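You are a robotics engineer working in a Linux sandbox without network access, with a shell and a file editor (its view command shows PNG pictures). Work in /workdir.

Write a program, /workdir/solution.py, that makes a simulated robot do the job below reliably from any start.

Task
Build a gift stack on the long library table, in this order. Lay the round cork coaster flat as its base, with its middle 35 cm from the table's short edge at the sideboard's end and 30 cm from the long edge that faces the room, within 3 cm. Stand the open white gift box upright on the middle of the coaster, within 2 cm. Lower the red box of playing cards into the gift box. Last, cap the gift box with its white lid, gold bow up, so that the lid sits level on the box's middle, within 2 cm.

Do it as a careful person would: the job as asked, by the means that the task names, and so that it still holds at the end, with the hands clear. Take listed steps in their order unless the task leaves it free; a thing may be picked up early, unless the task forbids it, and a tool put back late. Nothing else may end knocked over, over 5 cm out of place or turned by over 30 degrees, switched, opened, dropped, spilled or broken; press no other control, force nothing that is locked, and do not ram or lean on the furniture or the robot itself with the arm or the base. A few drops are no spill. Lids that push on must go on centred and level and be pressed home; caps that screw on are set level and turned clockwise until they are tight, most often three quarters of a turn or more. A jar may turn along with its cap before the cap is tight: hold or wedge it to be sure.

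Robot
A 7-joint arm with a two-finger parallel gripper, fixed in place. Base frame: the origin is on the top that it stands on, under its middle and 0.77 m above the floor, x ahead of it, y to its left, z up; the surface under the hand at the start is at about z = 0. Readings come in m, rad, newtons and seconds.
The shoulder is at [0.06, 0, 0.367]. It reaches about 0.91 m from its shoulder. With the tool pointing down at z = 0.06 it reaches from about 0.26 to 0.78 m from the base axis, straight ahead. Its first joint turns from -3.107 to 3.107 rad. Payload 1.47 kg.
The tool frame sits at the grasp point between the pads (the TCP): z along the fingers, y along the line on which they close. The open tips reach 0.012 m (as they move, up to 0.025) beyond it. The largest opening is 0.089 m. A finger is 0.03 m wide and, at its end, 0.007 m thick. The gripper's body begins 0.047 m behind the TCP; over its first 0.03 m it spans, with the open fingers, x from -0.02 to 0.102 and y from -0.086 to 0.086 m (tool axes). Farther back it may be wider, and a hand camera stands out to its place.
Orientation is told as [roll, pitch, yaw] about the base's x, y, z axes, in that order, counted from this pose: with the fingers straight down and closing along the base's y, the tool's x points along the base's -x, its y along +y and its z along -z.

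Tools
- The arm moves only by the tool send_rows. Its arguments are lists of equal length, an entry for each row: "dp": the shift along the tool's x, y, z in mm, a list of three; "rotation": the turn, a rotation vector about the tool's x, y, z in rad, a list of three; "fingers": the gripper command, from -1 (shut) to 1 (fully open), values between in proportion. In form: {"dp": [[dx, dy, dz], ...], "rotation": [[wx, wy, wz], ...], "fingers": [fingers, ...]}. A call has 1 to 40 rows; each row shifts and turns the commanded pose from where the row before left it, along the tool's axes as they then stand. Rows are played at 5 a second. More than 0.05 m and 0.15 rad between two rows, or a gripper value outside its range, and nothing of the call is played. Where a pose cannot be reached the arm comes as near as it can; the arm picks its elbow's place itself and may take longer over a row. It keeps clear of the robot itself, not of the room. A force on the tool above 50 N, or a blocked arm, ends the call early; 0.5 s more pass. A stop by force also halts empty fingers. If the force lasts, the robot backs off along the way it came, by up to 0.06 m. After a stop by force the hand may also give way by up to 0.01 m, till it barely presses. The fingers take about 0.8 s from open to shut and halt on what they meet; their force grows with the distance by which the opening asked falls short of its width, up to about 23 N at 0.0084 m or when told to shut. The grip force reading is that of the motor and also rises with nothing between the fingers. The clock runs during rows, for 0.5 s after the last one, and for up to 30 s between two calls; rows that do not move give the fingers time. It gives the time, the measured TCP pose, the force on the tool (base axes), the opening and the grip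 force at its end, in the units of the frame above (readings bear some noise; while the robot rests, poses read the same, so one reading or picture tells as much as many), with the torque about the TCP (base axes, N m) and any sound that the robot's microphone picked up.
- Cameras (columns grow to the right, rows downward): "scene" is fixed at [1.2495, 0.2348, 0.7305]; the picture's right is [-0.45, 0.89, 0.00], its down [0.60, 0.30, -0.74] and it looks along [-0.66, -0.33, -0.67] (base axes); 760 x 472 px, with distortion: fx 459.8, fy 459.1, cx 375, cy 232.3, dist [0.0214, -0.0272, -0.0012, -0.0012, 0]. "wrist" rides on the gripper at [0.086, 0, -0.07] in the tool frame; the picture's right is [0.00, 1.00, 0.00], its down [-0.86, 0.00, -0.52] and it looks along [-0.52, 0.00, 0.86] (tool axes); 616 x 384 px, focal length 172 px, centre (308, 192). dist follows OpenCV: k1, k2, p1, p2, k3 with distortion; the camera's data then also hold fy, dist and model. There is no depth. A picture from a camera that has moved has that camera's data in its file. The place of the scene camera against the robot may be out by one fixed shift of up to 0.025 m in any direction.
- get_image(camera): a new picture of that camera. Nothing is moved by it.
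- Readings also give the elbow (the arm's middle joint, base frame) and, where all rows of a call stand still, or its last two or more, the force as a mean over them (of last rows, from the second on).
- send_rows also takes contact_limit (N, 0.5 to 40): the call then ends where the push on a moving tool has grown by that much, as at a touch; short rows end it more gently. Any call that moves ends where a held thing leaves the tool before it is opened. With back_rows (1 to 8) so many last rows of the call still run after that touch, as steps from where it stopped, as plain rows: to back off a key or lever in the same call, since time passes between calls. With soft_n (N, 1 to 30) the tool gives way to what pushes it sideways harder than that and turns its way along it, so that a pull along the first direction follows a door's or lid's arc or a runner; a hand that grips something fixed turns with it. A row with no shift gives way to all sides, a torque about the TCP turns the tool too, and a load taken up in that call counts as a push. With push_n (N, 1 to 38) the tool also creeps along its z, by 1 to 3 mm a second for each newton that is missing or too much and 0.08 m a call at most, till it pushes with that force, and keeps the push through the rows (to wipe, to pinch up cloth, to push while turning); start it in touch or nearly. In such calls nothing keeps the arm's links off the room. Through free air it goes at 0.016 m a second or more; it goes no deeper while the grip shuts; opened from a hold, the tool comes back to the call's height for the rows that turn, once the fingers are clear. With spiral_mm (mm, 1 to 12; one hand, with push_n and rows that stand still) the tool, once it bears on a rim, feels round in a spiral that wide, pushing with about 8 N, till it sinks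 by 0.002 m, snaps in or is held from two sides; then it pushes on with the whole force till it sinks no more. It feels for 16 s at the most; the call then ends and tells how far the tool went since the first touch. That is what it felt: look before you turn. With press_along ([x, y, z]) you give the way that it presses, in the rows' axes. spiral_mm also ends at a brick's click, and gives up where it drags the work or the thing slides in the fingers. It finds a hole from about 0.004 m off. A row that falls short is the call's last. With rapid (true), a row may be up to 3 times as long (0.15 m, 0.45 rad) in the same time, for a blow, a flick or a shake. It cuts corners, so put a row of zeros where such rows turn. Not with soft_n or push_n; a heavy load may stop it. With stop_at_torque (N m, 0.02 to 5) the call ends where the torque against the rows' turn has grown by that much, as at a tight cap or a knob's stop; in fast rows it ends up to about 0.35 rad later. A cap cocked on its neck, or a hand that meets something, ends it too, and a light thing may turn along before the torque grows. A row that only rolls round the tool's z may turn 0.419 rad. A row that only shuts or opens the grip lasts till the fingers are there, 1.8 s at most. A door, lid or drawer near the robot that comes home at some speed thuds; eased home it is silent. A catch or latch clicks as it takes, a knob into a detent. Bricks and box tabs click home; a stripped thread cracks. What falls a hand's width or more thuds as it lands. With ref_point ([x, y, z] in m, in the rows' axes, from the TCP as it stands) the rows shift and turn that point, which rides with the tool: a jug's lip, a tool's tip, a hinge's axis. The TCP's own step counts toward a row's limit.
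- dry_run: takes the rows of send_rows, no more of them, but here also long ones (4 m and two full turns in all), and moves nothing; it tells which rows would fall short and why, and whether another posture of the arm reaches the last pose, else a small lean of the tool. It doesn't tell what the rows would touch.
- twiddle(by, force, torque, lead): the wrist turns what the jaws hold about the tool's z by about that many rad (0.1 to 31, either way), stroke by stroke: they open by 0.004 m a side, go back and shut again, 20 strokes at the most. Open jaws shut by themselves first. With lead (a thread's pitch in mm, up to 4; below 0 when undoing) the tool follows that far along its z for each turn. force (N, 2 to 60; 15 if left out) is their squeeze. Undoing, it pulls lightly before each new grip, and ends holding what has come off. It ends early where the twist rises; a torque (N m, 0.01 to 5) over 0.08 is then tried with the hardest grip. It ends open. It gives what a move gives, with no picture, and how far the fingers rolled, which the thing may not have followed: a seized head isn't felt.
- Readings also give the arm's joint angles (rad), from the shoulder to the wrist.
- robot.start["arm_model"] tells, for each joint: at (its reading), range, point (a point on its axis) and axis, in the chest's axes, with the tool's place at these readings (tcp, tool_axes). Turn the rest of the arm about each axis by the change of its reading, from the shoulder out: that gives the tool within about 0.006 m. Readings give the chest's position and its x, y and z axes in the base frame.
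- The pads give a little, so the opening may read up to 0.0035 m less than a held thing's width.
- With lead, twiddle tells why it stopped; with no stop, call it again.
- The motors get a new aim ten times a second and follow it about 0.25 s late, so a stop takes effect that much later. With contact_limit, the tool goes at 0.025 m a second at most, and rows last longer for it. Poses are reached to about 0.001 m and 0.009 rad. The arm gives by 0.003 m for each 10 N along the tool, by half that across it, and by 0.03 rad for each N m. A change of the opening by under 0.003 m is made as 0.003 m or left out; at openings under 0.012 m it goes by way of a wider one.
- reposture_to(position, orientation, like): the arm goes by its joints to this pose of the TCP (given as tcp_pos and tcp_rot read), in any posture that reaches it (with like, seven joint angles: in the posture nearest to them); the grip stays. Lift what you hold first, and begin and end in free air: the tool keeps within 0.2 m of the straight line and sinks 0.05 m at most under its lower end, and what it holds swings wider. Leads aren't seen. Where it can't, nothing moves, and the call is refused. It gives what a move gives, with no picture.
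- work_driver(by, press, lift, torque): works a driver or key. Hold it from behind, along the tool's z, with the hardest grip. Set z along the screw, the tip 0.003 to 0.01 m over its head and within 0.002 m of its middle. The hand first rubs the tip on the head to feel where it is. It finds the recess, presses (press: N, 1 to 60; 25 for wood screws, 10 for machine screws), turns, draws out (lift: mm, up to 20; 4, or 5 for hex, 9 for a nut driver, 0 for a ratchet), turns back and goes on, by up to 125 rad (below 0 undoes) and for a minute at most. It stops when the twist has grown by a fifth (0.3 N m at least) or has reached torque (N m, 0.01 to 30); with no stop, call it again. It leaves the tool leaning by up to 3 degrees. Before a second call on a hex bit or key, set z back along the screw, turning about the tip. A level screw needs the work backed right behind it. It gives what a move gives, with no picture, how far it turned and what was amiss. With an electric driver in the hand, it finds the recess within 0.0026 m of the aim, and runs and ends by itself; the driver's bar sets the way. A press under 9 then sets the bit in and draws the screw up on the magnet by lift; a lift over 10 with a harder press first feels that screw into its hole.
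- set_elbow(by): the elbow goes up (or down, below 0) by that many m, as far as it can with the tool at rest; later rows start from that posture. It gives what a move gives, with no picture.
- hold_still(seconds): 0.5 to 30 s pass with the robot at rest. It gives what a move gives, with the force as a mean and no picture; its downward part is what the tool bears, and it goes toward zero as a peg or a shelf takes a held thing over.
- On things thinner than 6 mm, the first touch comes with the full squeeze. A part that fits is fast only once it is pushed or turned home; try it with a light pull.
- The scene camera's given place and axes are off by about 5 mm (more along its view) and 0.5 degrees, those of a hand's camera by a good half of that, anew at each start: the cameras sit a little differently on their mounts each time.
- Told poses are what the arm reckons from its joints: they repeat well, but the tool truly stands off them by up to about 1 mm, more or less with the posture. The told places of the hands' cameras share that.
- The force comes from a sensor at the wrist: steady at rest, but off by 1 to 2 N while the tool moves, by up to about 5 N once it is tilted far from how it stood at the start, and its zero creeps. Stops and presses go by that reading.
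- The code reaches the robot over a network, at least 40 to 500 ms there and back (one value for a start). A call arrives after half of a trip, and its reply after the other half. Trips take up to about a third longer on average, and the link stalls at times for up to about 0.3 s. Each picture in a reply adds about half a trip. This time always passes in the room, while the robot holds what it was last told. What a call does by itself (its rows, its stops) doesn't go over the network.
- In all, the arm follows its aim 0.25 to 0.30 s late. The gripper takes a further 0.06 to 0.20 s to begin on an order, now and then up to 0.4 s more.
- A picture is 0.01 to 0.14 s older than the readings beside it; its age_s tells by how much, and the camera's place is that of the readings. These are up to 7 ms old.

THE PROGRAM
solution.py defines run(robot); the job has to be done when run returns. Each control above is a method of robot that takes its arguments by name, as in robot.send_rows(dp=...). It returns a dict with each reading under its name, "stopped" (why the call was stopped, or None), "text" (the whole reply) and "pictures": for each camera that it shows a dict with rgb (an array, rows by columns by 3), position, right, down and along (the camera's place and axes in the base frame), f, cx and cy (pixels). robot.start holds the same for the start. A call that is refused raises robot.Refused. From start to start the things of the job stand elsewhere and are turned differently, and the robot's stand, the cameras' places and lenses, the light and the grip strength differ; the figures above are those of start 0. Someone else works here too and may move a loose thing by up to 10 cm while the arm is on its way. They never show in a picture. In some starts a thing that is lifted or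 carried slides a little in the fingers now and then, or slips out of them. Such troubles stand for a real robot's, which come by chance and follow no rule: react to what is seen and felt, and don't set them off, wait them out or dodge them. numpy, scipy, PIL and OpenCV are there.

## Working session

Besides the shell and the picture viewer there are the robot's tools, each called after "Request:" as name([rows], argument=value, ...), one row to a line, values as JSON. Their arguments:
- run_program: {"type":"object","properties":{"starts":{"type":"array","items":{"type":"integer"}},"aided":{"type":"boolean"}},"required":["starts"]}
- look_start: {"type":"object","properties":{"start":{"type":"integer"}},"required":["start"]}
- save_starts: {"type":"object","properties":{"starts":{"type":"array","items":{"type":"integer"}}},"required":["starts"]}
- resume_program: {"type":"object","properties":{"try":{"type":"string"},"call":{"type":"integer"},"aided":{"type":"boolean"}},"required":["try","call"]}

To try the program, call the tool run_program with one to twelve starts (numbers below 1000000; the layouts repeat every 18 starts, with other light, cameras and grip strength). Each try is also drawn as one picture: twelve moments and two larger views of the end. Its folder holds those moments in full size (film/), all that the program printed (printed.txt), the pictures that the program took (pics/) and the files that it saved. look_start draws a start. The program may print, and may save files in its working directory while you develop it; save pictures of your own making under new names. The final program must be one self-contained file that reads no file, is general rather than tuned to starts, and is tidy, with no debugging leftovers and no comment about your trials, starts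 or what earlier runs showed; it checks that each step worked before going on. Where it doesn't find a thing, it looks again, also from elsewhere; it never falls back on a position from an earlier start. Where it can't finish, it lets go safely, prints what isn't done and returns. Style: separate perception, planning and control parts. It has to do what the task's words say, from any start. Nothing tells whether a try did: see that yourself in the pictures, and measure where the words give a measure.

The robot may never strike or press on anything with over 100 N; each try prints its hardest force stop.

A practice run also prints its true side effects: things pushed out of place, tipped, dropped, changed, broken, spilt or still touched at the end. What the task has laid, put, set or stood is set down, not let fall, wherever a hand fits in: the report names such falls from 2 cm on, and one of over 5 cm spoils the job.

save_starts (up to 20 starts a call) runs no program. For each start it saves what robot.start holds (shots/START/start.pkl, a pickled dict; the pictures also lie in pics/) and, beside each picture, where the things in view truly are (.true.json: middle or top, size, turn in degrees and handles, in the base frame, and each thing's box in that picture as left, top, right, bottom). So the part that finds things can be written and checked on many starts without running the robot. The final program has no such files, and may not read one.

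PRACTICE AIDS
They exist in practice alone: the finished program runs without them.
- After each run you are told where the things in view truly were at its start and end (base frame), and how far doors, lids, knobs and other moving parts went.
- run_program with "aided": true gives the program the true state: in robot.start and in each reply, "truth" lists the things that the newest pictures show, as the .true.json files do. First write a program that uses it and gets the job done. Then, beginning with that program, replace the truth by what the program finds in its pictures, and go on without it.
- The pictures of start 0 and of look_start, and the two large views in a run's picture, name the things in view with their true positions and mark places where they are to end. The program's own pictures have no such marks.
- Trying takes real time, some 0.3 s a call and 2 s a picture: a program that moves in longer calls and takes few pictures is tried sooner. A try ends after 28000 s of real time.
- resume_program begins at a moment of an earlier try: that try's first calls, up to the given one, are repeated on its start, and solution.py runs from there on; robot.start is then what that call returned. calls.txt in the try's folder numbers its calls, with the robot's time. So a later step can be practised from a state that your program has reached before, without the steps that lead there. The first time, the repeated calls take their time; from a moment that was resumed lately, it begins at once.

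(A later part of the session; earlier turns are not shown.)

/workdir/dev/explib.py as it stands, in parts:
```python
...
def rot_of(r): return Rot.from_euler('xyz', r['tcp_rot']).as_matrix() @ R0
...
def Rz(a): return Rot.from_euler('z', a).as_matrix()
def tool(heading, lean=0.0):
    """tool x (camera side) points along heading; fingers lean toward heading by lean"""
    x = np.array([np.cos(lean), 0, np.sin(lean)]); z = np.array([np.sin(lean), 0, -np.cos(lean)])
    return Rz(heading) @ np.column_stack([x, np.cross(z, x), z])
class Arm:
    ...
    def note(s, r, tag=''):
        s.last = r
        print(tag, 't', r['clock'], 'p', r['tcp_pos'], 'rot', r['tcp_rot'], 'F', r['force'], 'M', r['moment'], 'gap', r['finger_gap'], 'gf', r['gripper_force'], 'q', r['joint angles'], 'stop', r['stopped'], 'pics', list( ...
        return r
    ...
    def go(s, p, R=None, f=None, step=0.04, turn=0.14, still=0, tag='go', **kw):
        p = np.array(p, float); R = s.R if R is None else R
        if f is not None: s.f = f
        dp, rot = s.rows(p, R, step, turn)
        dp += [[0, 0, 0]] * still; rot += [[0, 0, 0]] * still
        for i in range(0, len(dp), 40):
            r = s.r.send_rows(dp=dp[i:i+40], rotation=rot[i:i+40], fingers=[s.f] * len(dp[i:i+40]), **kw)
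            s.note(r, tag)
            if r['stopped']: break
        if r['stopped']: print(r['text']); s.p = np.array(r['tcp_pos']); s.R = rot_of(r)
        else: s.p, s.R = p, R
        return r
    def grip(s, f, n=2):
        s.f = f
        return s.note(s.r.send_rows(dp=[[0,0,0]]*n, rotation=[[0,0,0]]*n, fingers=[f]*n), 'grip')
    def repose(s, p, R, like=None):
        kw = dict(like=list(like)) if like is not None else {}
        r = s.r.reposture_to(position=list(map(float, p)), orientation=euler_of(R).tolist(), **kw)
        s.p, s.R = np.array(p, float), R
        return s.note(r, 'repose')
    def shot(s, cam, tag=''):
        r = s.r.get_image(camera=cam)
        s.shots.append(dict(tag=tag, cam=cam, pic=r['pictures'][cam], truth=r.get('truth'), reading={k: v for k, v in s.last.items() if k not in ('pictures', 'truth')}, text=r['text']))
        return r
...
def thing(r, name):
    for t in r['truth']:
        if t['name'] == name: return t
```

```bash
cd /workdir; ls -R runs/002_start0 | head -60; cut -c1-330 runs/002_start0/printed.txt | grep -v -E '^(clock|tcp_pos|tcp_rot|force|moment|finger_gap|gripper_force|joint angles|elbow|chest)' | head -120; head -20 runs/002_start0/calls.txt | cut -c1-200
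```

```text
runs/002_start0:
calls.txt
film
film.png
pics
printed.txt
shots.pkl
solution.py

runs/002_start0/film:
00_0s.png
01_5s.png
02_12s.png
03_15s.png
04_20s.png
05_22s.png
06_25s.png
07_37s.png
08_42s.png
09_48s.png
10_59s.png
11_59s.png

runs/002_start0/pics:
000_scene.json
000_scene.png
000_wrist.json
000_wrist.png
002_wrist.json
002_wrist.png
005_wrist.json
005_wrist.png
009_scene.json
009_scene.png
010_wrist.json
010_wrist.png
012_scene.json
012_scene.png
013_wrist.json
013_wrist.png
015_scene.json
015_scene.png
016_wrist.json
016_wrist.png
020_scene.json
020_scene.png
021_wrist.json
021_wrist.png
023_scene.json
023_scene.png
024_wrist.json
024_wrist.png
026_scene.json
026_scene.png
027_wrist.json
027_wrist.png
[{'name': 'coaster', 'centre': [0.594, 0.054, 0.003], 'size': [0.1, 0.1, 0.006], 'yaw': -3.0, 'tilt': 0, 'foot_top_z': [0.0, 0.006]}, {'name': 'left part of the library table', 'top': [0.67, -0.25, 0.0], 'size': [0.52, 0.74], 'yaw': 0.0}, {'name': 'gift box', 'centre': [0.755, -0.12, 0.049], 'size': [0.131, 0.131, 0.097], 'yaw':
['Refused', 'start']
repose t 3.1 p [0.4998, -0.1498, 0.36] rot [-0.002, 0.503, 2.841] F [-0.2, -0.1, 0.1] M [0.0, -0.03, 0.01] gap 0.0888 gf 0.0 q [0.576, -0.531, -0.86, 2.452, -0.691, 0.628, 0.468] stop None pics []
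taken dict_keys(['stopped', 'text', 'taken', 'truth', 'pictures'])
go t 5.0 p [0.6496, -0.1497, 0.3601] rot [0.0, 0.498, -3.14] F [-0.4, 0.0, 0.1] M [-0.01, -0.04, 0.01] gap 0.0888 gf 0.1 q [1.737, -0.365, -1.918, 1.951, -0.367, 0.597, -0.037] stop None pics []
joints allow a turn about the tool's z of: [3.316, -3.491]
{'stopped': None, 'text': 'every row is in reach', 'every row is in reach': '', 'truth': [{'name': 'coaster', 'centre': [0.594, 0.054, 0.003], 'size': [0.1, 0.1, 0.006], 'yaw': -3.0, 'tilt': 0, 'foot_top_z': [0.0, 0.006]}, {'name': 'left part of the library table', 'top': [0.67, -0.25, 0.0], 'size': [0.52, 0.74], 'yaw': 0.0}, {'
go t 8.0 p [0.7207, -0.0206, 0.2712] rot [0.002, 0.0, -2.691] F [0.5, 0.2, -0.3] M [-0.03, 0.06, 0.01] gap 0.0888 gf 0.0 q [2.623, -0.916, -2.244, 1.117, -0.682, 1.393, -0.173] stop None pics []
grip t 9.9 p [0.7203, -0.0199, 0.2701] rot [0.002, 0.0, -2.691] F [0.2, -0.1, 0.1] M [0.02, 0.02, 0.0] gap 0.0888 gf 0.1 q [2.623, -0.916, -2.243, 1.121, -0.684, 1.389, -0.171] stop None pics []
grip t 12.0 p [0.7203, -0.02, 0.2702] rot [0.0, 0.0, -2.691] F [0.3, -0.1, 0.2] M [0.02, 0.04, 0.01] gap 0.0668 gf 0.0 q [2.623, -0.916, -2.244, 1.121, -0.682, 1.389, -0.171] stop None pics []
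grip t 14.4 p [0.7203, -0.02, 0.2701] rot [0.0, 0.0, -2.691] F [0.3, -0.2, 0.2] M [0.03, 0.04, 0.01] gap 0.0 gf 18.8 q [2.623, -0.916, -2.244, 1.121, -0.682, 1.389, -0.171] stop None pics []
go t 18.1 p [0.7201, -0.0199, 0.2706] rot [0.002, -0.002, -1.119] F [0.2, 0.1, -0.2] M [-0.01, 0.02, 0.0] gap 0.0 gf 18.4 q [2.552, -1.004, -2.046, 1.112, -0.857, 1.459, -1.681] stop None pics []
grip t 20.0 p [0.7202, -0.0198, 0.2697] rot [0.002, -0.001, -1.121] F [0.1, -0.1, -0.3] M [0.02, 0.02, 0.0] gap 0.0888 gf 0.1 q [2.552, -1.005, -2.047, 1.114, -0.857, 1.457, -1.679] stop None pics []
grip t 22.1 p [0.7202, -0.0198, 0.2697] rot [0.002, -0.001, -1.121] F [0.1, -0.1, -0.4] M [0.0, 0.01, 0.0] gap 0.0668 gf 0.0 q [2.552, -1.005, -2.047, 1.114, -0.857, 1.457, -1.679] stop None pics []
grip t 24.6 p [0.7202, -0.0198, 0.2697] rot [0.002, -0.001, -1.121] F [0.0, 0.0, -0.4] M [0.0, -0.01, 0.01] gap 0.0 gf 18.4 q [2.552, -1.005, -2.047, 1.114, -0.857, 1.457, -1.679] stop None pics []
go t 29.3 p [0.4998, -0.0498, 0.0406] rot [0.0, 0.003, 3.14] F [-0.1, 0.0, -0.2] M [0.0, -0.02, 0.01] gap 0.0888 gf 0.0 q [2.311, -0.681, -2.512, 2.25, -0.918, 0.483, 0.543] stop None pics []
touch t 32.3 p [0.5008, -0.0503, 0.0125] rot [0.0, 0.003, 3.142] F [-0.2, -0.1, 0.2] M [0.01, 0.0, 0.0] gap 0.0888 gf 0.5 q [2.361, -0.759, -2.58, 2.208, -1.0, 0.449, 0.6] stop stopped in row 12: the force on the tool changed by as much as was asked; the commanded pose now lies on the row's line, as far along as the tool got pic
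joints allow a turn about the tool's z of: [2.967, -3.84]
stopped in row 12: the force on the tool changed by as much as was asked; the commanded pose now lies on the row's line, as far along as the tool got
still t 33.5 p [0.5008, -0.0503, 0.0126] rot [0.0, 0.003, 3.142] F [0.2, -0.1, 0.0] M [0.0, 0.0, 0.01] gap 0.0888 gf 0.5 q [2.361, -0.757, -2.581, 2.21, -1.0, 0.449, 0.6] stop None pics []
go t 34.8 p [0.4991, -0.05, 0.0403] rot [0.0, 0.001, 3.142] F [0.2, -0.1, 0.0] M [0.02, 0.01, 0.0] gap 0.078 gf 0.0 q [2.295, -0.688, -2.499, 2.25, -0.934, 0.49, 0.552] stop None pics []
touch t 37.5 p [0.4996, -0.0492, 0.0165] rot [0.0, 0.001, 3.142] F [-0.2, 0.1, 0.5] M [-0.03, -0.02, 0.0] gap 0.078 gf 0.7 q [2.342, -0.752, -2.557, 2.217, -1.004, 0.463, 0.602] stop stopped in row 10: the force on the tool changed by as much as was asked; the commanded pose now lies on the row's line, as far along as the tool g
joints allow a turn about the tool's z of: [2.967, -3.84]
stopped in row 10: the force on the tool changed by as much as was asked; the commanded pose now lies on the row's line, as far along as the tool got
still t 38.7 p [0.4995, -0.0491, 0.0165] rot [0.0, 0.001, 3.142] F [-0.1, -0.2, 0.1] M [-0.02, -0.03, 0.01] gap 0.078 gf 0.2 q [2.342, -0.752, -2.557, 2.217, -1.005, 0.463, 0.604] stop None pics []
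go t 40.0 p [0.4991, -0.0504, 0.0399] rot [0.0, 0.0, -3.141] F [0.1, -0.1, -0.1] M [0.01, 0.02, 0.0] gap 0.0668 gf 0.1 q [2.283, -0.695, -2.487, 2.246, -0.944, 0.501, 0.555] stop None pics []
touch t 42.5 p [0.4996, -0.0511, 0.0199] rot [0.0, 0.0, 3.141] F [0.0, 0.1, 0.6] M [-0.05, 0.01, 0.0] gap 0.0668 gf 0.1 q [2.321, -0.75, -2.538, 2.218, -1.005, 0.476, 0.597] stop stopped in row 9: the force on the tool changed by as much as was asked; the commanded pose now lies on the row's line, as far along as the tool got pi
joints allow a turn about the tool's z of: [2.967, -3.84]
stopped in row 9: the force on the tool changed by as much as was asked; the commanded pose now lies on the row's line, as far along as the tool got
still t 43.7 p [0.4996, -0.0511, 0.0199] rot [0.0, 0.0, 3.141] F [0.2, -0.4, 0.6] M [0.0, 0.02, 0.0] gap 0.0668 gf 0.4 q [2.321, -0.75, -2.538, 2.218, -1.005, 0.476, 0.599] stop None pics []
go t 45.0 p [0.4998, -0.0493, 0.0394] rot [-0.002, 0.0, 3.141] F [0.0, -0.1, 0.0] M [0.02, -0.01, 0.01] gap 0.0444 gf 0.1 q [2.278, -0.703, -2.478, 2.243, -0.955, 0.51, 0.565] stop None pics []
touch t 47.2 p [0.5001, -0.0491, 0.024] rot [0.0, 0.0, 3.14] F [-0.3, -0.2, 0.5] M [0.0, 0.0, 0.0] gap 0.0444 gf 0.0 q [2.307, -0.745, -2.517, 2.22, -1.004, 0.49, 0.6] stop stopped in row 7: the force on the tool changed by as much as was asked; the commanded pose now lies on the row's line, as far along as the tool got pics []
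joints allow a turn about the tool's z of: [2.967, -3.84]
stopped in row 7: the force on the tool changed by as much as was asked; the commanded pose now lies on the row's line, as far along as the tool got
still t 48.4 p [0.5002, -0.0491, 0.024] rot [0.0, 0.0, 3.141] F [0.0, -0.4, 0.2] M [0.03, 0.01, -0.01] gap 0.0444 gf 0.7 q [2.307, -0.745, -2.517, 2.22, -1.004, 0.49, 0.599] stop None pics []
go t 49.7 p [0.4999, -0.05, 0.0396] rot [0.0, 0.0, 3.141] F [-0.1, 0.0, -0.3] M [0.01, -0.01, 0.0] gap 0.0224 gf 0.1 q [2.269, -0.707, -2.47, 2.241, -0.963, 0.515, 0.569] stop None pics []
touch t 51.7 p [0.5001, -0.0496, 0.0254] rot [0.0, 0.0, 3.14] F [0.0, -0.3, 0.4] M [0.01, 0.03, 0.01] gap 0.0224 gf 0.1 q [2.295, -0.745, -2.505, 2.222, -1.007, 0.497, 0.6] stop stopped in row 7: the force on the tool changed by as much as was asked; the commanded pose now lies on the row's line, as far along as the tool got pic
joints allow a turn about the tool's z of: [2.967, -3.84]
stopped in row 7: the force on the tool changed by as much as was asked; the commanded pose now lies on the row's line, as far along as the tool got
still t 52.9 p [0.5001, -0.0496, 0.0254] rot [0.0, 0.0, 3.141] F [0.2, -0.2, 0.3] M [0.01, 0.04, 0.0] gap 0.0224 gf 0.1 q [2.295, -0.745, -2.505, 2.222, -1.007, 0.497, 0.6] stop None pics []
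go t 54.2 p [0.4995, -0.0506, 0.0399] rot [0.0, 0.0, 3.141] F [0.1, -0.1, -0.3] M [0.01, 0.0, -0.01] gap 0.0 gf 16.8 q [2.26, -0.71, -2.463, 2.241, -0.972, 0.518, 0.572] stop None pics []
touch t 56.4 p [0.5, -0.0511, 0.0244] rot [0.0, 0.0, 3.14] F [-0.5, -0.2, 0.5] M [0.0, -0.05, 0.01] gap 0.0 gf 16.8 q [2.288, -0.752, -2.499, 2.22, -1.018, 0.501, 0.604] stop stopped in row 7: the force on the tool changed by as much as was asked; the commanded pose now lies on the row's line, as far along as the tool got pics [
joints allow a turn about the tool's z of: [2.967, -3.84]
stopped in row 7: the force on the tool changed by as much as was asked; the commanded pose now lies on the row's line, as far along as the tool got
still t 57.6 p [0.5, -0.051, 0.0244] rot [0.0, 0.0, 3.141] F [-0.2, -0.3, 0.2] M [0.01, -0.05, 0.0] gap 0.0 gf 16.9 q [2.288, -0.752, -2.499, 2.22, -1.018, 0.501, 0.604] stop None pics []
go t 59.3 p [0.4997, -0.0498, 0.1999] rot [0.0, 0.0, 3.141] F [0.2, -0.6, -0.4] M [0.07, 0.03, 0.0] gap 0.0 gf 17.2 q [1.792, -0.332, -1.885, 2.3, -0.454, 0.787, 0.222] stop None pics []
1 3.1 s reposture_to
2 3.3 s get_image
3 5.0 s send_rows
4 5.2 s get_image
5 5.5 s dry_run
6 8.0 s send_rows
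7 9.9 s send_rows
8 10.1 s get_image
9 10.4 s get_image
10 12.0 s send_rows
11 12.2 s get_image
12 12.4 s get_image
13 14.4 s send_rows
14 14.6 s get_image
15 14.9 s get_image
16 18.1 s send_rows
17 20.0 s send_rows
18 20.2 s get_image
19 20.5 s get_image
20 22.1 s send_rows
```

View /workdir/runs/002_start0/film.png

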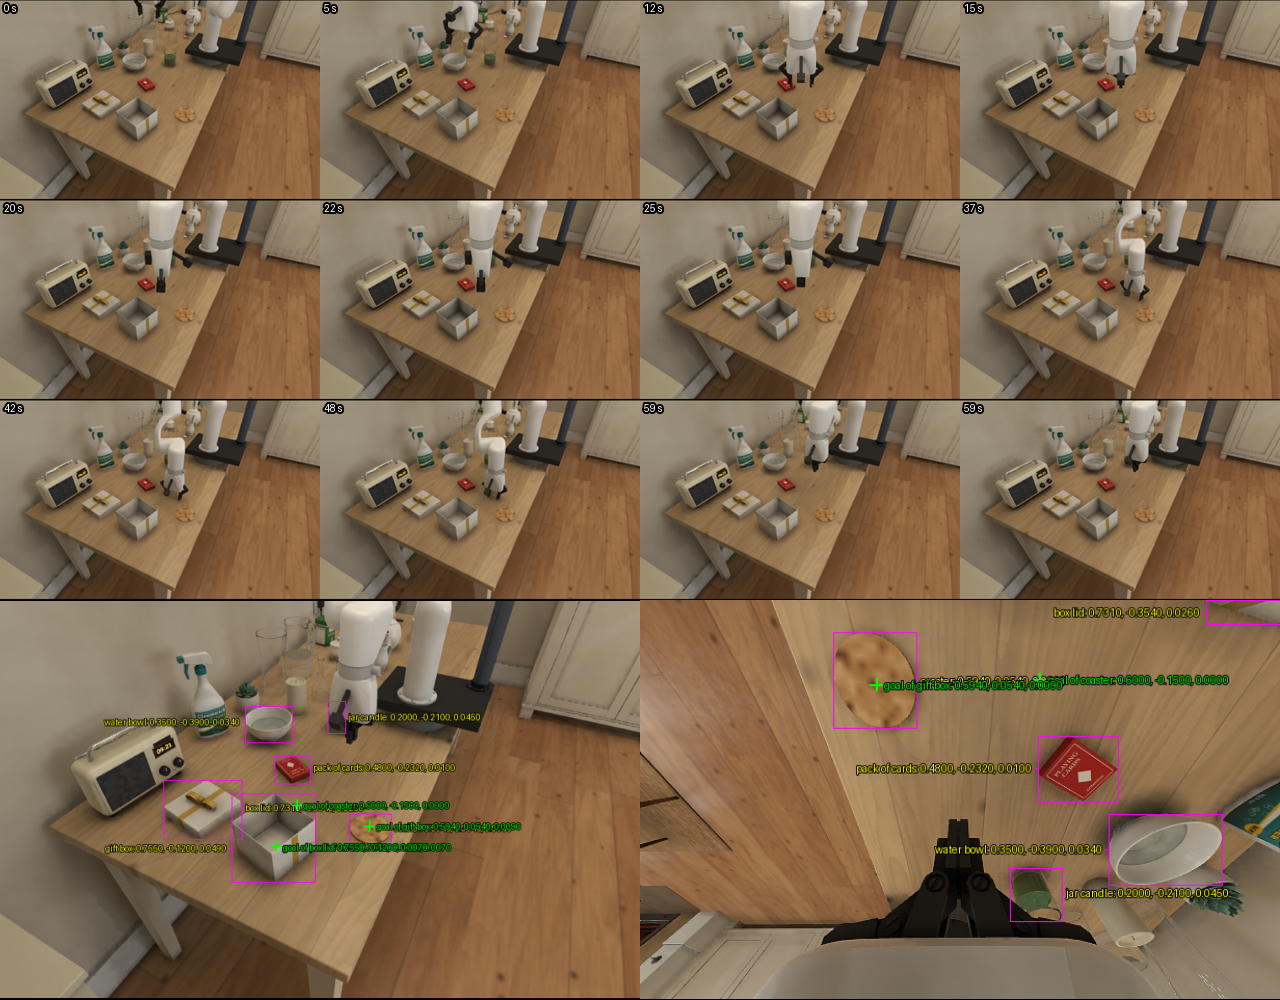

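```bash
cd /workdir; cat > dev/vis.py <<'EOF'
import numpy as np, cv2, pickle
def project(pic, P):
    P = np.atleast_2d(P) - pic['position']
    z = P @ pic['along']; x = P @ pic['right'] / z; y = P @ pic['down'] / z
    if 'dist' in pic:
        k1,k2,p1,p2,k3 = pic['dist']; r2 = x*x+y*y; g = 1+k1*r2+k2*r2**2+k3*r2**3
        x, y = x*g+2*p1*x*y+p2*(r2+2*x*x), y*g+p1*(r2+2*y*y)+2*p2*x*y
    return np.stack([pic['cx']+pic['f']*x, pic['cy']+pic.get('fy',pic['f'])*y], -1)
def plane(pic, o, u, v, ur, vr, res):
    U, V = np.meshgrid(np.arange(*ur, res), np.arange(*vr, res))
    P = o + U[...,None]*u + V[...,None]*v
    uv = project(pic, P.reshape(-1,3)).reshape(*U.shape,2).astype(np.float32)
    return cv2.remap(pic['rgb'], uv[...,0], uv[...,1], cv2.INTER_CUBIC)
def save(name, im): cv2.imwrite(name, im[...,::-1])
EOF
python3 - <<'EOF'
import sys; sys.path.insert(0,'dev')
from vis import *; from explib import *
S = pickle.load(open('runs/002_start0/shots.pkl','rb'))
ims=[]
for i,s in enumerate(S):
    if s['cam']=='scene':
        R=rot_of(s['reading']); p=np.array(s['reading']['tcp_pos'])
        u = R[:,1] if i<8 else R[:,0]
        im = plane(s['pic'], p, u, -R[:,2]*-1, (-.12,.12), (-.2,.05), 0.0005)
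        im = np.clip((im/255.)**0.6*255,0,255).astype(np.uint8)
        for k in range(-12,13,2):
            x=int((k*.01+.12)/.0005); cv2.line(im,(x,0),(x,500),(0,0,255) if k else (255,0,0),1)
        for k in range(-20,6,2):
            y=int((k*.01+.2)/.0005); cv2.line(im,(0,y),(480,y),(0,0,255) if k else (255,0,0),1)
        ims.append(im)
save('/tmp/z.png', np.vstack([np.hstack(ims[:3]),np.hstack(ims[3:])]))
W=[s['pic']['rgb'] for s in S if s['cam']=='wrist']
save('/tmp/z2.png', np.vstack([np.hstack(W[0:2]),np.hstack(W[2:4]),np.hstack(W[4:6])]))
for s in S:
    if s['cam']=='wrist':
        R=rot_of(s['reading']); p=np.array(s['reading']['tcp_pos']); c=s['pic']
        print(R.T@(c['position']-p), R.T@c['right'], R.T@c['along'])
EOF
```

```text
[ 0.0857 -0.0006 -0.0707] [ 0.002   1.     -0.0013] [-0.5183  0.0023  0.8553]
[ 0.0864 -0.0005 -0.0712] [-0.0001  1.     -0.0002] [-0.5177  0.0001  0.8556]
[ 0.0857 -0.0004 -0.0709] [-0.0013  0.9999  0.0014] [-0.5181 -0.0019  0.8553]
[ 0.0857 -0.0006 -0.0707] [-0.0013  0.9999 -0.0006] [-0.5183 -0.0001  0.8552]
[ 0.0857 -0.0006 -0.0707] [-0.0013  0.9999 -0.0006] [-0.5183 -0.0001  0.8552]
[ 0.087  -0.0006 -0.0707] [-0.0001  1.      0.0006] [-0.5178 -0.0006  0.8555]
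[ 0.087  -0.0006 -0.0707] [-0.0001  1.      0.0006] [-0.5178 -0.0006  0.8555]
[ 0.087  -0.0006 -0.0707] [-0.0001  1.      0.0007] [-0.5178 -0.0006  0.8555]
```

View /tmp/z.png

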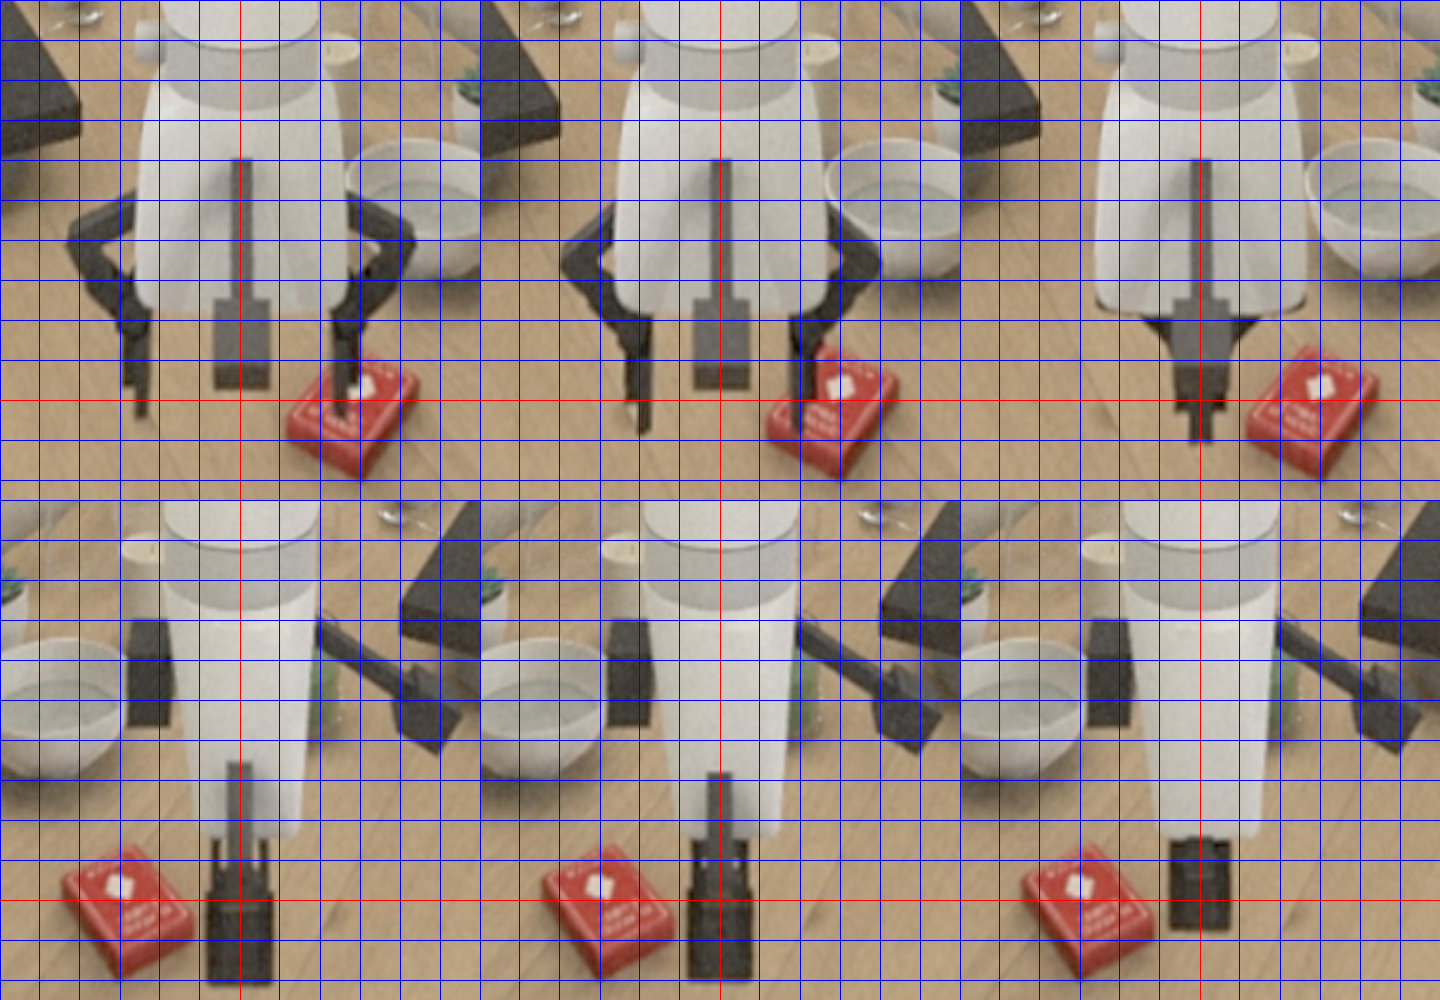

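View /tmp/z2.png

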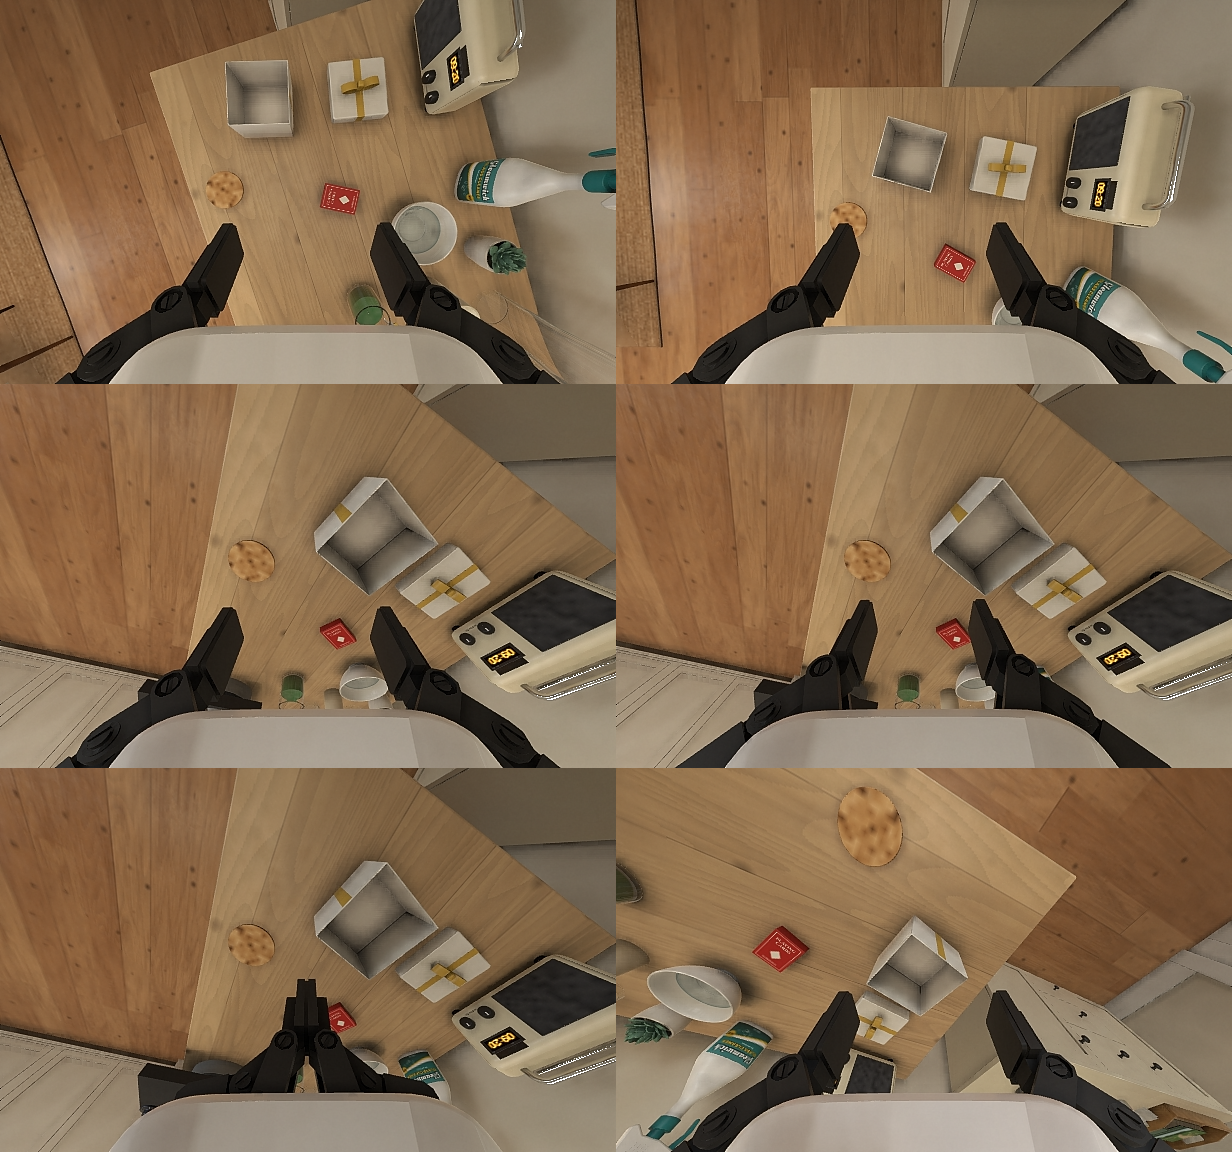

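```bash
cd /workdir/dev; cat >> explib.py <<'EOF'
def tip(gap): return np.interp(gap, [0, .0224, .0444, .0668, .078, .0888], [.0246, .0254, .024, .0199, .0165, .0125])
def cmd(gap): return gap / 0.0888 * 2 - 1
def T(a, name, tag='', cam='scene'):
    r = a.shot(cam, tag); t = thing(r, name); print('   TRUE', tag, t and {k: t[k] for k in ('name', 'centre', 'yaw', 'tilt', 'foot_top_z')}); return t
def still(a, tag='still'): return a.note(a.r.hold_still(seconds=0.6), tag)
def brief(s, r, tag=''):
    s.last = r
    print(tag, 't', r['clock'], 'p', r['tcp_pos'], 'rot', r['tcp_rot'], 'F', r['force'], 'M', r['moment'], 'gap', r['finger_gap'], 'gf', r['gripper_force'], 'stop', r['stopped'], [l for l in r['text'].split('\n') if 'sound' in l or 'hear' in l])
    return r
Arm.note = brief
EOF
sed -i "s/if r\['stopped'\]: print(r\['text'\]); s.p/if r['stopped']: s.p/" explib.py
cat > e2.py <<'EOF'
def run(robot):
    try: work(robot)
    finally: A.save()
def work(robot):
    global A
    A = a = Arm(robot)
    a.repose([0.5, -0.15, 0.36], tool(-0.3, 0.5), like=[-0.3, 0.2, 0, 1.8, 0, 1.5, 0])
    c = np.array(T(a, 'coaster')['centre'])
    g = np.array([0.6, -0.15, 0])
    a.go(c + [0, 0, 0.15], tool(np.pi/2, 0), f=cmd(0.03)); a.shot('wrist', 'coaster above')
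    a.go(c + [0, 0, 0.04], still=1)
    a.go(c + [0, 0, 0.02], step=0.003, contact_limit=3, tag='touch')
    a.shot('wrist', 'coaster touch')
    a.go(a.p + [0, 0, -0.0015], still=3, tag='press')
    d = g - c; d[2] = 0
    a.go(a.p + d / 2, step=0.01, still=2, tag='drag'); T(a, 'coaster')
    a.go(a.p + d / 2, step=0.01, still=2, tag='drag', push_n=5); T(a, 'coaster')
    a.go(a.p + [0, 0, 0.15]); c = np.array(T(a, 'coaster')['centre']); a.shot('wrist', 'coaster done')
    # box
    t = T(a, 'gift box'); b = np.array(t['centre']); yaw = np.radians(t['yaw'])
    n = Rz(yaw) @ [0, 1, 0]
    R = tool(yaw, 0.3)
    p = b + n * 0.0645; p[2] = 0.097 - 0.005
    a.go(p + [0, 0, 0.12], R, f=cmd(0.04), still=1); a.shot('wrist', 'box above')
    a.go(p, step=0.02, still=2); still(a); a.shot('wrist', 'box around')
    a.grip(-1); T(a, 'gift box', 'gripped'); still(a)
    a.go(a.p + [0, 0, 0.03], step=0.01); still(a); T(a, 'gift box', 'lifted'); a.shot('wrist', 'box lifted')
    d = c - b; d[2] = 0
    a.go(a.p + d, step=0.015, still=1); T(a, 'gift box', 'over'); a.shot('wrist', 'box over')
    a.go(a.p + [0, 0, -0.035], step=0.003, contact_limit=2, tag='set'); still(a); T(a, 'gift box', 'set')
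    a.grip(cmd(0.035)); a.go(a.p + [0, 0, 0.13]); t = T(a, 'gift box', 'done'); a.shot('wrist', 'box done')
    b = np.array(t['centre']); byaw = np.radians(t['yaw'])
    # cards
    t = T(a, 'pack of cards'); k = np.array(t['centre']); yaw = np.radians(t['yaw'])
    R = tool(yaw + np.pi / 2, 0)
    a.go([k[0], k[1], 0.2], R, f=1); a.shot('wrist', 'cards above')
    a.go([k[0], k[1], 0.07], tool(yaw + np.pi / 2, 0), f=1)
    a.go([k[0], k[1], 0.2], tool(yaw + np.pi / 2, 0), f=1) if 0 else None
    a.shot('wrist', 'cards near'); a.shot('scene', 'cards near')
    a.go([k[0], k[1], 0.2])
EOF
cat explib.py e2.py > ../solution.py
```

```text
(no output)
```

Request:
run_program(starts=[0], aided=true)

```text
start 0: the program ran to its end; ended at 56 s after 45 calls; force stops 0; side effects: none; picture: runs/003_start0/film.png
truly, at the start (base frame, m): coaster middle [0.594, 0.054, 0.003], turned -3.0 degrees; left part of the library table top [0.67, -0.25, 0.0], turned 0.0 degrees; gift box middle [0.755, -0.12, 0.049], turned -16.0 degrees; pack of cards middle [0.48, -0.232, 0.01], turned -29.0 degrees; box lid middle [0.731, -0.354, 0.026], turned -102.0 degrees; spray bottle trigger middle [0.452, -0.588, 0.225], turned to -0.0 degrees (shut 0.0, open 20.0); water bowl middle [0.35, -0.39, 0.034], turned 180.0 degrees; jar candle middle [0.2, -0.21, 0.045], turned 180.0 degrees; pillar candle middle [0.17, -0.39, 0.06], turned 180.0 degrees; spray bottle middle [0.42, -0.57, 0.135], turned 150.0 degrees
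truly, at the end (base frame, m): coaster middle [0.542, -0.037, 0.003], turned -1.0 degrees; left part of the library table top [0.67, -0.25, 0.0], turned 0.0 degrees; gift box middle [0.666, 0.006, 0.049], turned 0.0 degrees; pack of cards middle [0.48, -0.232, 0.01], turned -29.0 degrees; box lid middle [0.731, -0.354, 0.026], turned -102.0 degrees; water bowl middle [0.35, -0.39, 0.034], turned 180.0 degrees; jar candle middle [0.2, -0.21, 0.045], turned 180.0 degrees; radio tuning knob middle [0.648, -0.497, 0.056], turned to 0.0 degrees (shut 0.0, open 270.0); spray bottle middle [0.42, -0.57, 0.135], turned 150.0 degrees; spray bottle trigger middle [0.452, -0.588, 0.225], turned to -0.0 degrees (shut 0.0, open 20.0); radio volume knob middle [0.694, -0.504, 0.056], turned to 0.0 degrees (shut 0.0, open 270.0); pillar candle middle [0.17, -0.39, 0.06], turned 180.0 degrees; succulent middle [0.24, -0.55, 0.053], turned 180.0 degrees; radio middle [0.738, -0.562, 0.096], turned 172.0 degrees
truly, parts that move: spray bottle trigger turns from 0 (shut) to 20 (open) degrees: -0 at the start, -0 to -0 on the way, -0 at the end; radio tuning knob turns from 0 (shut) to 270 (open) degrees: 0 at the start, 0 to 0 on the way, 0 at the end; radio volume knob turns from 0 (shut) to 270 (open) degrees: 0 at the start, 0 to 0 on the way, 0 at the end
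0396 gf 0.0 stop None []
still t 30.0 p [0.773, -0.0587, 0.0852] rot [0.002, 0.3, 2.866] F [-0.1, 0.1, -0.2] M [-0.02, -0.02, 0.0] gap 0.0396 gf 0.2 stop None []
grip t 32.0 p [0.7729, -0.0587, 0.0851] rot [0.002, 0.3, 2.866] F [-0.2, 0.1, -0.4] M [-0.02, -0.04, 0.0] gap 0.0 gf 18.5 stop None []
   TRUE gripped {'name': 'gift box', 'centre': [0.774, -0.048, 0.049], 'yaw': -16.0, 'tilt': 0, 'foot_top_z': [0.0, 0.097]}
still t 33.5 p [0.773, -0.0587, 0.0851] rot [0.002, 0.3, 2.866] F [-0.1, 0.3, -0.2] M [-0.05, -0.02, 0.0] gap 0.0 gf 18.9 stop None []
go t 34.9 p [0.7726, -0.0587, 0.1149] rot [0.002, 0.299, 2.866] F [-0.2, -0.3, -0.4] M [0.04, -0.04, 0.01] gap 0.0 gf 19.0 stop None []
still t 36.2 p [0.7734, -0.0584, 0.1154] rot [0.002, 0.3, 2.866] F [0.2, -0.1, -0.4] M [0.02, 0.01, 0.01] gap 0.0 gf 18.8 stop None []
   TRUE lifted {'name': 'gift box', 'centre': [0.774, -0.048, 0.049], 'yaw': -16.0, 'tilt': 0, 'foot_top_z': [0.0, 0.097]}
go t 40.0 p [0.6198, 0.0217, 0.1157] rot [0.002, 0.3, 2.866] F [0.4, -0.3, 0.3] M [0.04, 0.01, 0.02] gap 0.0 gf 18.7 stop None []
   TRUE over {'name': 'gift box', 'centre': [0.685, 0.0, 0.071], 'yaw': -9.0, 'tilt': 24, 'foot_top_z': [0.0, 0.141]}
set t 43.7 p [0.6193, 0.0218, 0.0803] rot [0.002, 0.299, 2.866] F [0.2, 0.2, 0.2] M [-0.03, -0.01, -0.01] gap 0.0 gf 18.7 stop None []
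still t 45.0 p [0.6193, 0.0217, 0.0802] rot [0.002, 0.3, 2.866] F [0.3, -0.1, 0.1] M [0.01, -0.02, 0.01] gap 0.0 gf 18.1 stop None []
   TRUE set {'name': 'gift box', 'centre': [0.668, 0.003, 0.078], 'yaw': -9.0, 'tilt': 36, 'foot_top_z': [0.0, 0.156]}
grip t 46.7 p [0.6194, 0.0218, 0.0803] rot [0.002, 0.3, 2.866] F [0.3, 0.2, 0.5] M [0.01, 0.01, 0.0] gap 0.0349 gf 0.1 stop None []
go t 48.2 p [0.619, 0.0222, 0.2095] rot [0.002, 0.3, 2.866] F [0.0, 0.3, -0.8] M [-0.06, -0.03, -0.01] gap 0.0349 gf 0.0 stop None []
   TRUE done {'name': 'gift box', 'centre': [0.666, 0.006, 0.049], 'yaw': 0.0, 'tilt': 0, 'foot_top_z': [0.0, 0.097]}
   TRUE  {'name': 'pack of cards', 'centre': [0.48, -0.232, 0.01], 'yaw': -29.0, 'tilt': 0, 'foot_top_z': [0.0, 0.019]}
go t 51.8 p [0.4804, -0.2318, 0.1927] rot [0.0, 0.002, -2.073] F [-0.3, 0.3, -0.2] M [-0.02, -0.04, 0.01] gap 0.0888 gf 0.1 stop None []
go t 53.6 p [0.4808, -0.232, 0.0627] rot [-0.002, -0.002, -2.077] F [0.1, 0.0, 0.0] M [0.0, 0.0, 0.01] gap 0.0888 gf 0.0 stop None []
go t 55.7 p [0.4799, -0.2318, 0.1932] rot [0.002, -0.002, -2.077] F [-0.1, -0.2, -0.3] M [0.03, -0.02, 0.0] gap 0.0888 gf 0.0 stop None []
```

```bash
cd /workdir; cut -c1-260 runs/003_start0/printed.txt | head -30; python3 - <<'EOF'
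import sys; sys.path.insert(0,'dev')
from vis import *
S = pickle.load(open('runs/003_start0/shots.pkl','rb'))
W=[s['pic']['rgb'] for s in S if s['cam']=='wrist']
print([s['tag'] for s in S if s['cam']=='wrist'])
save('/tmp/z2.png', np.vstack([np.hstack(W[0:2]),np.hstack(W[2:4]),np.hstack(W[4:6])]))
EOF
```

```text
repose t 3.1 p [0.4998, -0.1498, 0.36] rot [-0.002, 0.503, 2.841] F [-0.2, -0.1, 0.1] M [0.0, -0.03, 0.01] gap 0.0888 gf 0.0 stop None []
   TRUE  {'name': 'coaster', 'centre': [0.594, 0.054, 0.003], 'yaw': -3.0, 'tilt': 0, 'foot_top_z': [0.0, 0.006]}
go t 7.0 p [0.5936, 0.0539, 0.1524] rot [-0.002, 0.0, -1.568] F [-0.1, 0.1, -0.1] M [-0.02, -0.01, 0.0] gap 0.0295 gf 0.1 stop None []
go t 8.8 p [0.5939, 0.0544, 0.0427] rot [-0.002, 0.0, -1.569] F [0.0, -0.2, 0.1] M [0.02, -0.01, 0.01] gap 0.0295 gf 0.0 stop None []
touch t 10.8 p [0.5941, 0.0539, 0.0311] rot [-0.002, 0.0, -1.569] F [-0.3, 0.1, 0.6] M [-0.04, -0.01, -0.01] gap 0.0295 gf 0.2 stop stopped in row 6: the force on the tool changed by as much as was asked; the commanded pose now lies on the row's line, as far a
press t 12.6 p [0.5942, 0.0539, 0.0311] rot [0.0, 0.0, -1.569] F [-0.5, 0.0, 2.2] M [-0.03, 0.0, 0.0] gap 0.0295 gf 0.1 stop None []
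drag t 15.9 p [0.5978, -0.0476, 0.0311] rot [0.0, 0.002, -1.567] F [0.0, 2.7, 5.2] M [-0.02, 0.01, 0.02] gap 0.03 gf 0.3 stop None []
   TRUE  {'name': 'coaster', 'centre': [0.6, -0.009, 0.003], 'yaw': -3.0, 'tilt': 0, 'foot_top_z': [0.0, 0.006]}
drag t 19.5 p [0.6015, -0.1502, 0.0251] rot [0.0, 0.0, -1.567] F [-0.2, 2.4, 3.8] M [0.0, -0.02, 0.0] gap 0.0295 gf 0.1 stop None []
   TRUE  {'name': 'coaster', 'centre': [0.601, -0.04, 0.003], 'yaw': -2.0, 'tilt': 0, 'foot_top_z': [0.0, 0.006]}
go t 21.3 p [0.5996, -0.1508, 0.1728] rot [0.0, 0.0, -1.569] F [-0.1, 0.0, -0.5] M [0.0, -0.01, 0.0] gap 0.0295 gf 0.1 stop None []
   TRUE  {'name': 'coaster', 'centre': [0.601, -0.04, 0.003], 'yaw': -2.0, 'tilt': 0, 'foot_top_z': [0.0, 0.006]}
   TRUE  {'name': 'gift box', 'centre': [0.755, -0.12, 0.049], 'yaw': -16.0, 'tilt': 0, 'foot_top_z': [0.0, 0.097]}
go t 26.0 p [0.7732, -0.0579, 0.205] rot [0.002, 0.3, 2.866] F [-0.1, -0.3, -0.4] M [0.04, -0.04, 0.01] gap 0.0396 gf 0.0 stop None []
go t 28.7 p [0.7729, -0.0588, 0.085] rot [0.002, 0.3, 2.866] F [0.0, 0.1, -0.2] M [-0.01, -0.01, -0.01] gap 0.0396 gf 0.0 stop None []
still t 30.0 p [0.773, -0.0587, 0.0852] rot [0.002, 0.3, 2.866] F [-0.1, 0.1, -0.2] M [-0.02, -0.02, 0.0] gap 0.0396 gf 0.2 stop None []
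grip t 32.0 p [0.7729, -0.0587, 0.0851] rot [0.002, 0.3, 2.866] F [-0.2, 0.1, -0.4] M [-0.02, -0.04, 0.0] gap 0.0 gf 18.5 stop None []
   TRUE gripped {'name': 'gift box', 'centre': [0.774, -0.048, 0.049], 'yaw': -16.0, 'tilt': 0, 'foot_top_z': [0.0, 0.097]}
still t 33.5 p [0.773, -0.0587, 0.0851] rot [0.002, 0.3, 2.866] F [-0.1, 0.3, -0.2] M [-0.05, -0.02, 0.0] gap 0.0 gf 18.9 stop None []
go t 34.9 p [0.7726, -0.0587, 0.1149] rot [0.002, 0.299, 2.866] F [-0.2, -0.3, -0.4] M [0.04, -0.04, 0.01] gap 0.0 gf 19.0 stop None []
still t 36.2 p [0.7734, -0.0584, 0.1154] rot [0.002, 0.3, 2.866] F [0.2, -0.1, -0.4] M [0.02, 0.01, 0.01] gap 0.0 gf 18.8 stop None []
   TRUE lifted {'name': 'gift box', 'centre': [0.774, -0.048, 0.049], 'yaw': -16.0, 'tilt': 0, 'foot_top_z': [0.0, 0.097]}
go t 40.0 p [0.6198, 0.0217, 0.1157] rot [0.002, 0.3, 2.866] F [0.4, -0.3, 0.3] M [0.04, 0.01, 0.02] gap 0.0 gf 18.7 stop None []
   TRUE over {'name': 'gift box', 'centre': [0.685, 0.0, 0.071], 'yaw': -9.0, 'tilt': 24, 'foot_top_z': [0.0, 0.141]}
set t 43.7 p [0.6193, 0.0218, 0.0803] rot [0.002, 0.299, 2.866] F [0.2, 0.2, 0.2] M [-0.03, -0.01, -0.01] gap 0.0 gf 18.7 stop None []
still t 45.0 p [0.6193, 0.0217, 0.0802] rot [0.002, 0.3, 2.866] F [0.3, -0.1, 0.1] M [0.01, -0.02, 0.01] gap 0.0 gf 18.1 stop None []
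   TRUE set {'name': 'gift box', 'centre': [0.668, 0.003, 0.078], 'yaw': -9.0, 'tilt': 36, 'foot_top_z': [0.0, 0.156]}
grip t 46.7 p [0.6194, 0.0218, 0.0803] rot [0.002, 0.3, 2.866] F [0.3, 0.2, 0.5] M [0.01, 0.01, 0.0] gap 0.0349 gf 0.1 stop None []
go t 48.2 p [0.619, 0.0222, 0.2095] rot [0.002, 0.3, 2.866] F [0.0, 0.3, -0.8] M [-0.06, -0.03, -0.01] gap 0.0349 gf 0.0 stop None []
   TRUE done {'name': 'gift box', 'centre': [0.666, 0.006, 0.049], 'yaw': 0.0, 'tilt': 0, 'foot_top_z': [0.0, 0.097]}
['coaster above', 'coaster touch', 'coaster done', 'box above', 'box around', 'box lifted', 'box over', 'box done', 'cards above', 'cards near']
```

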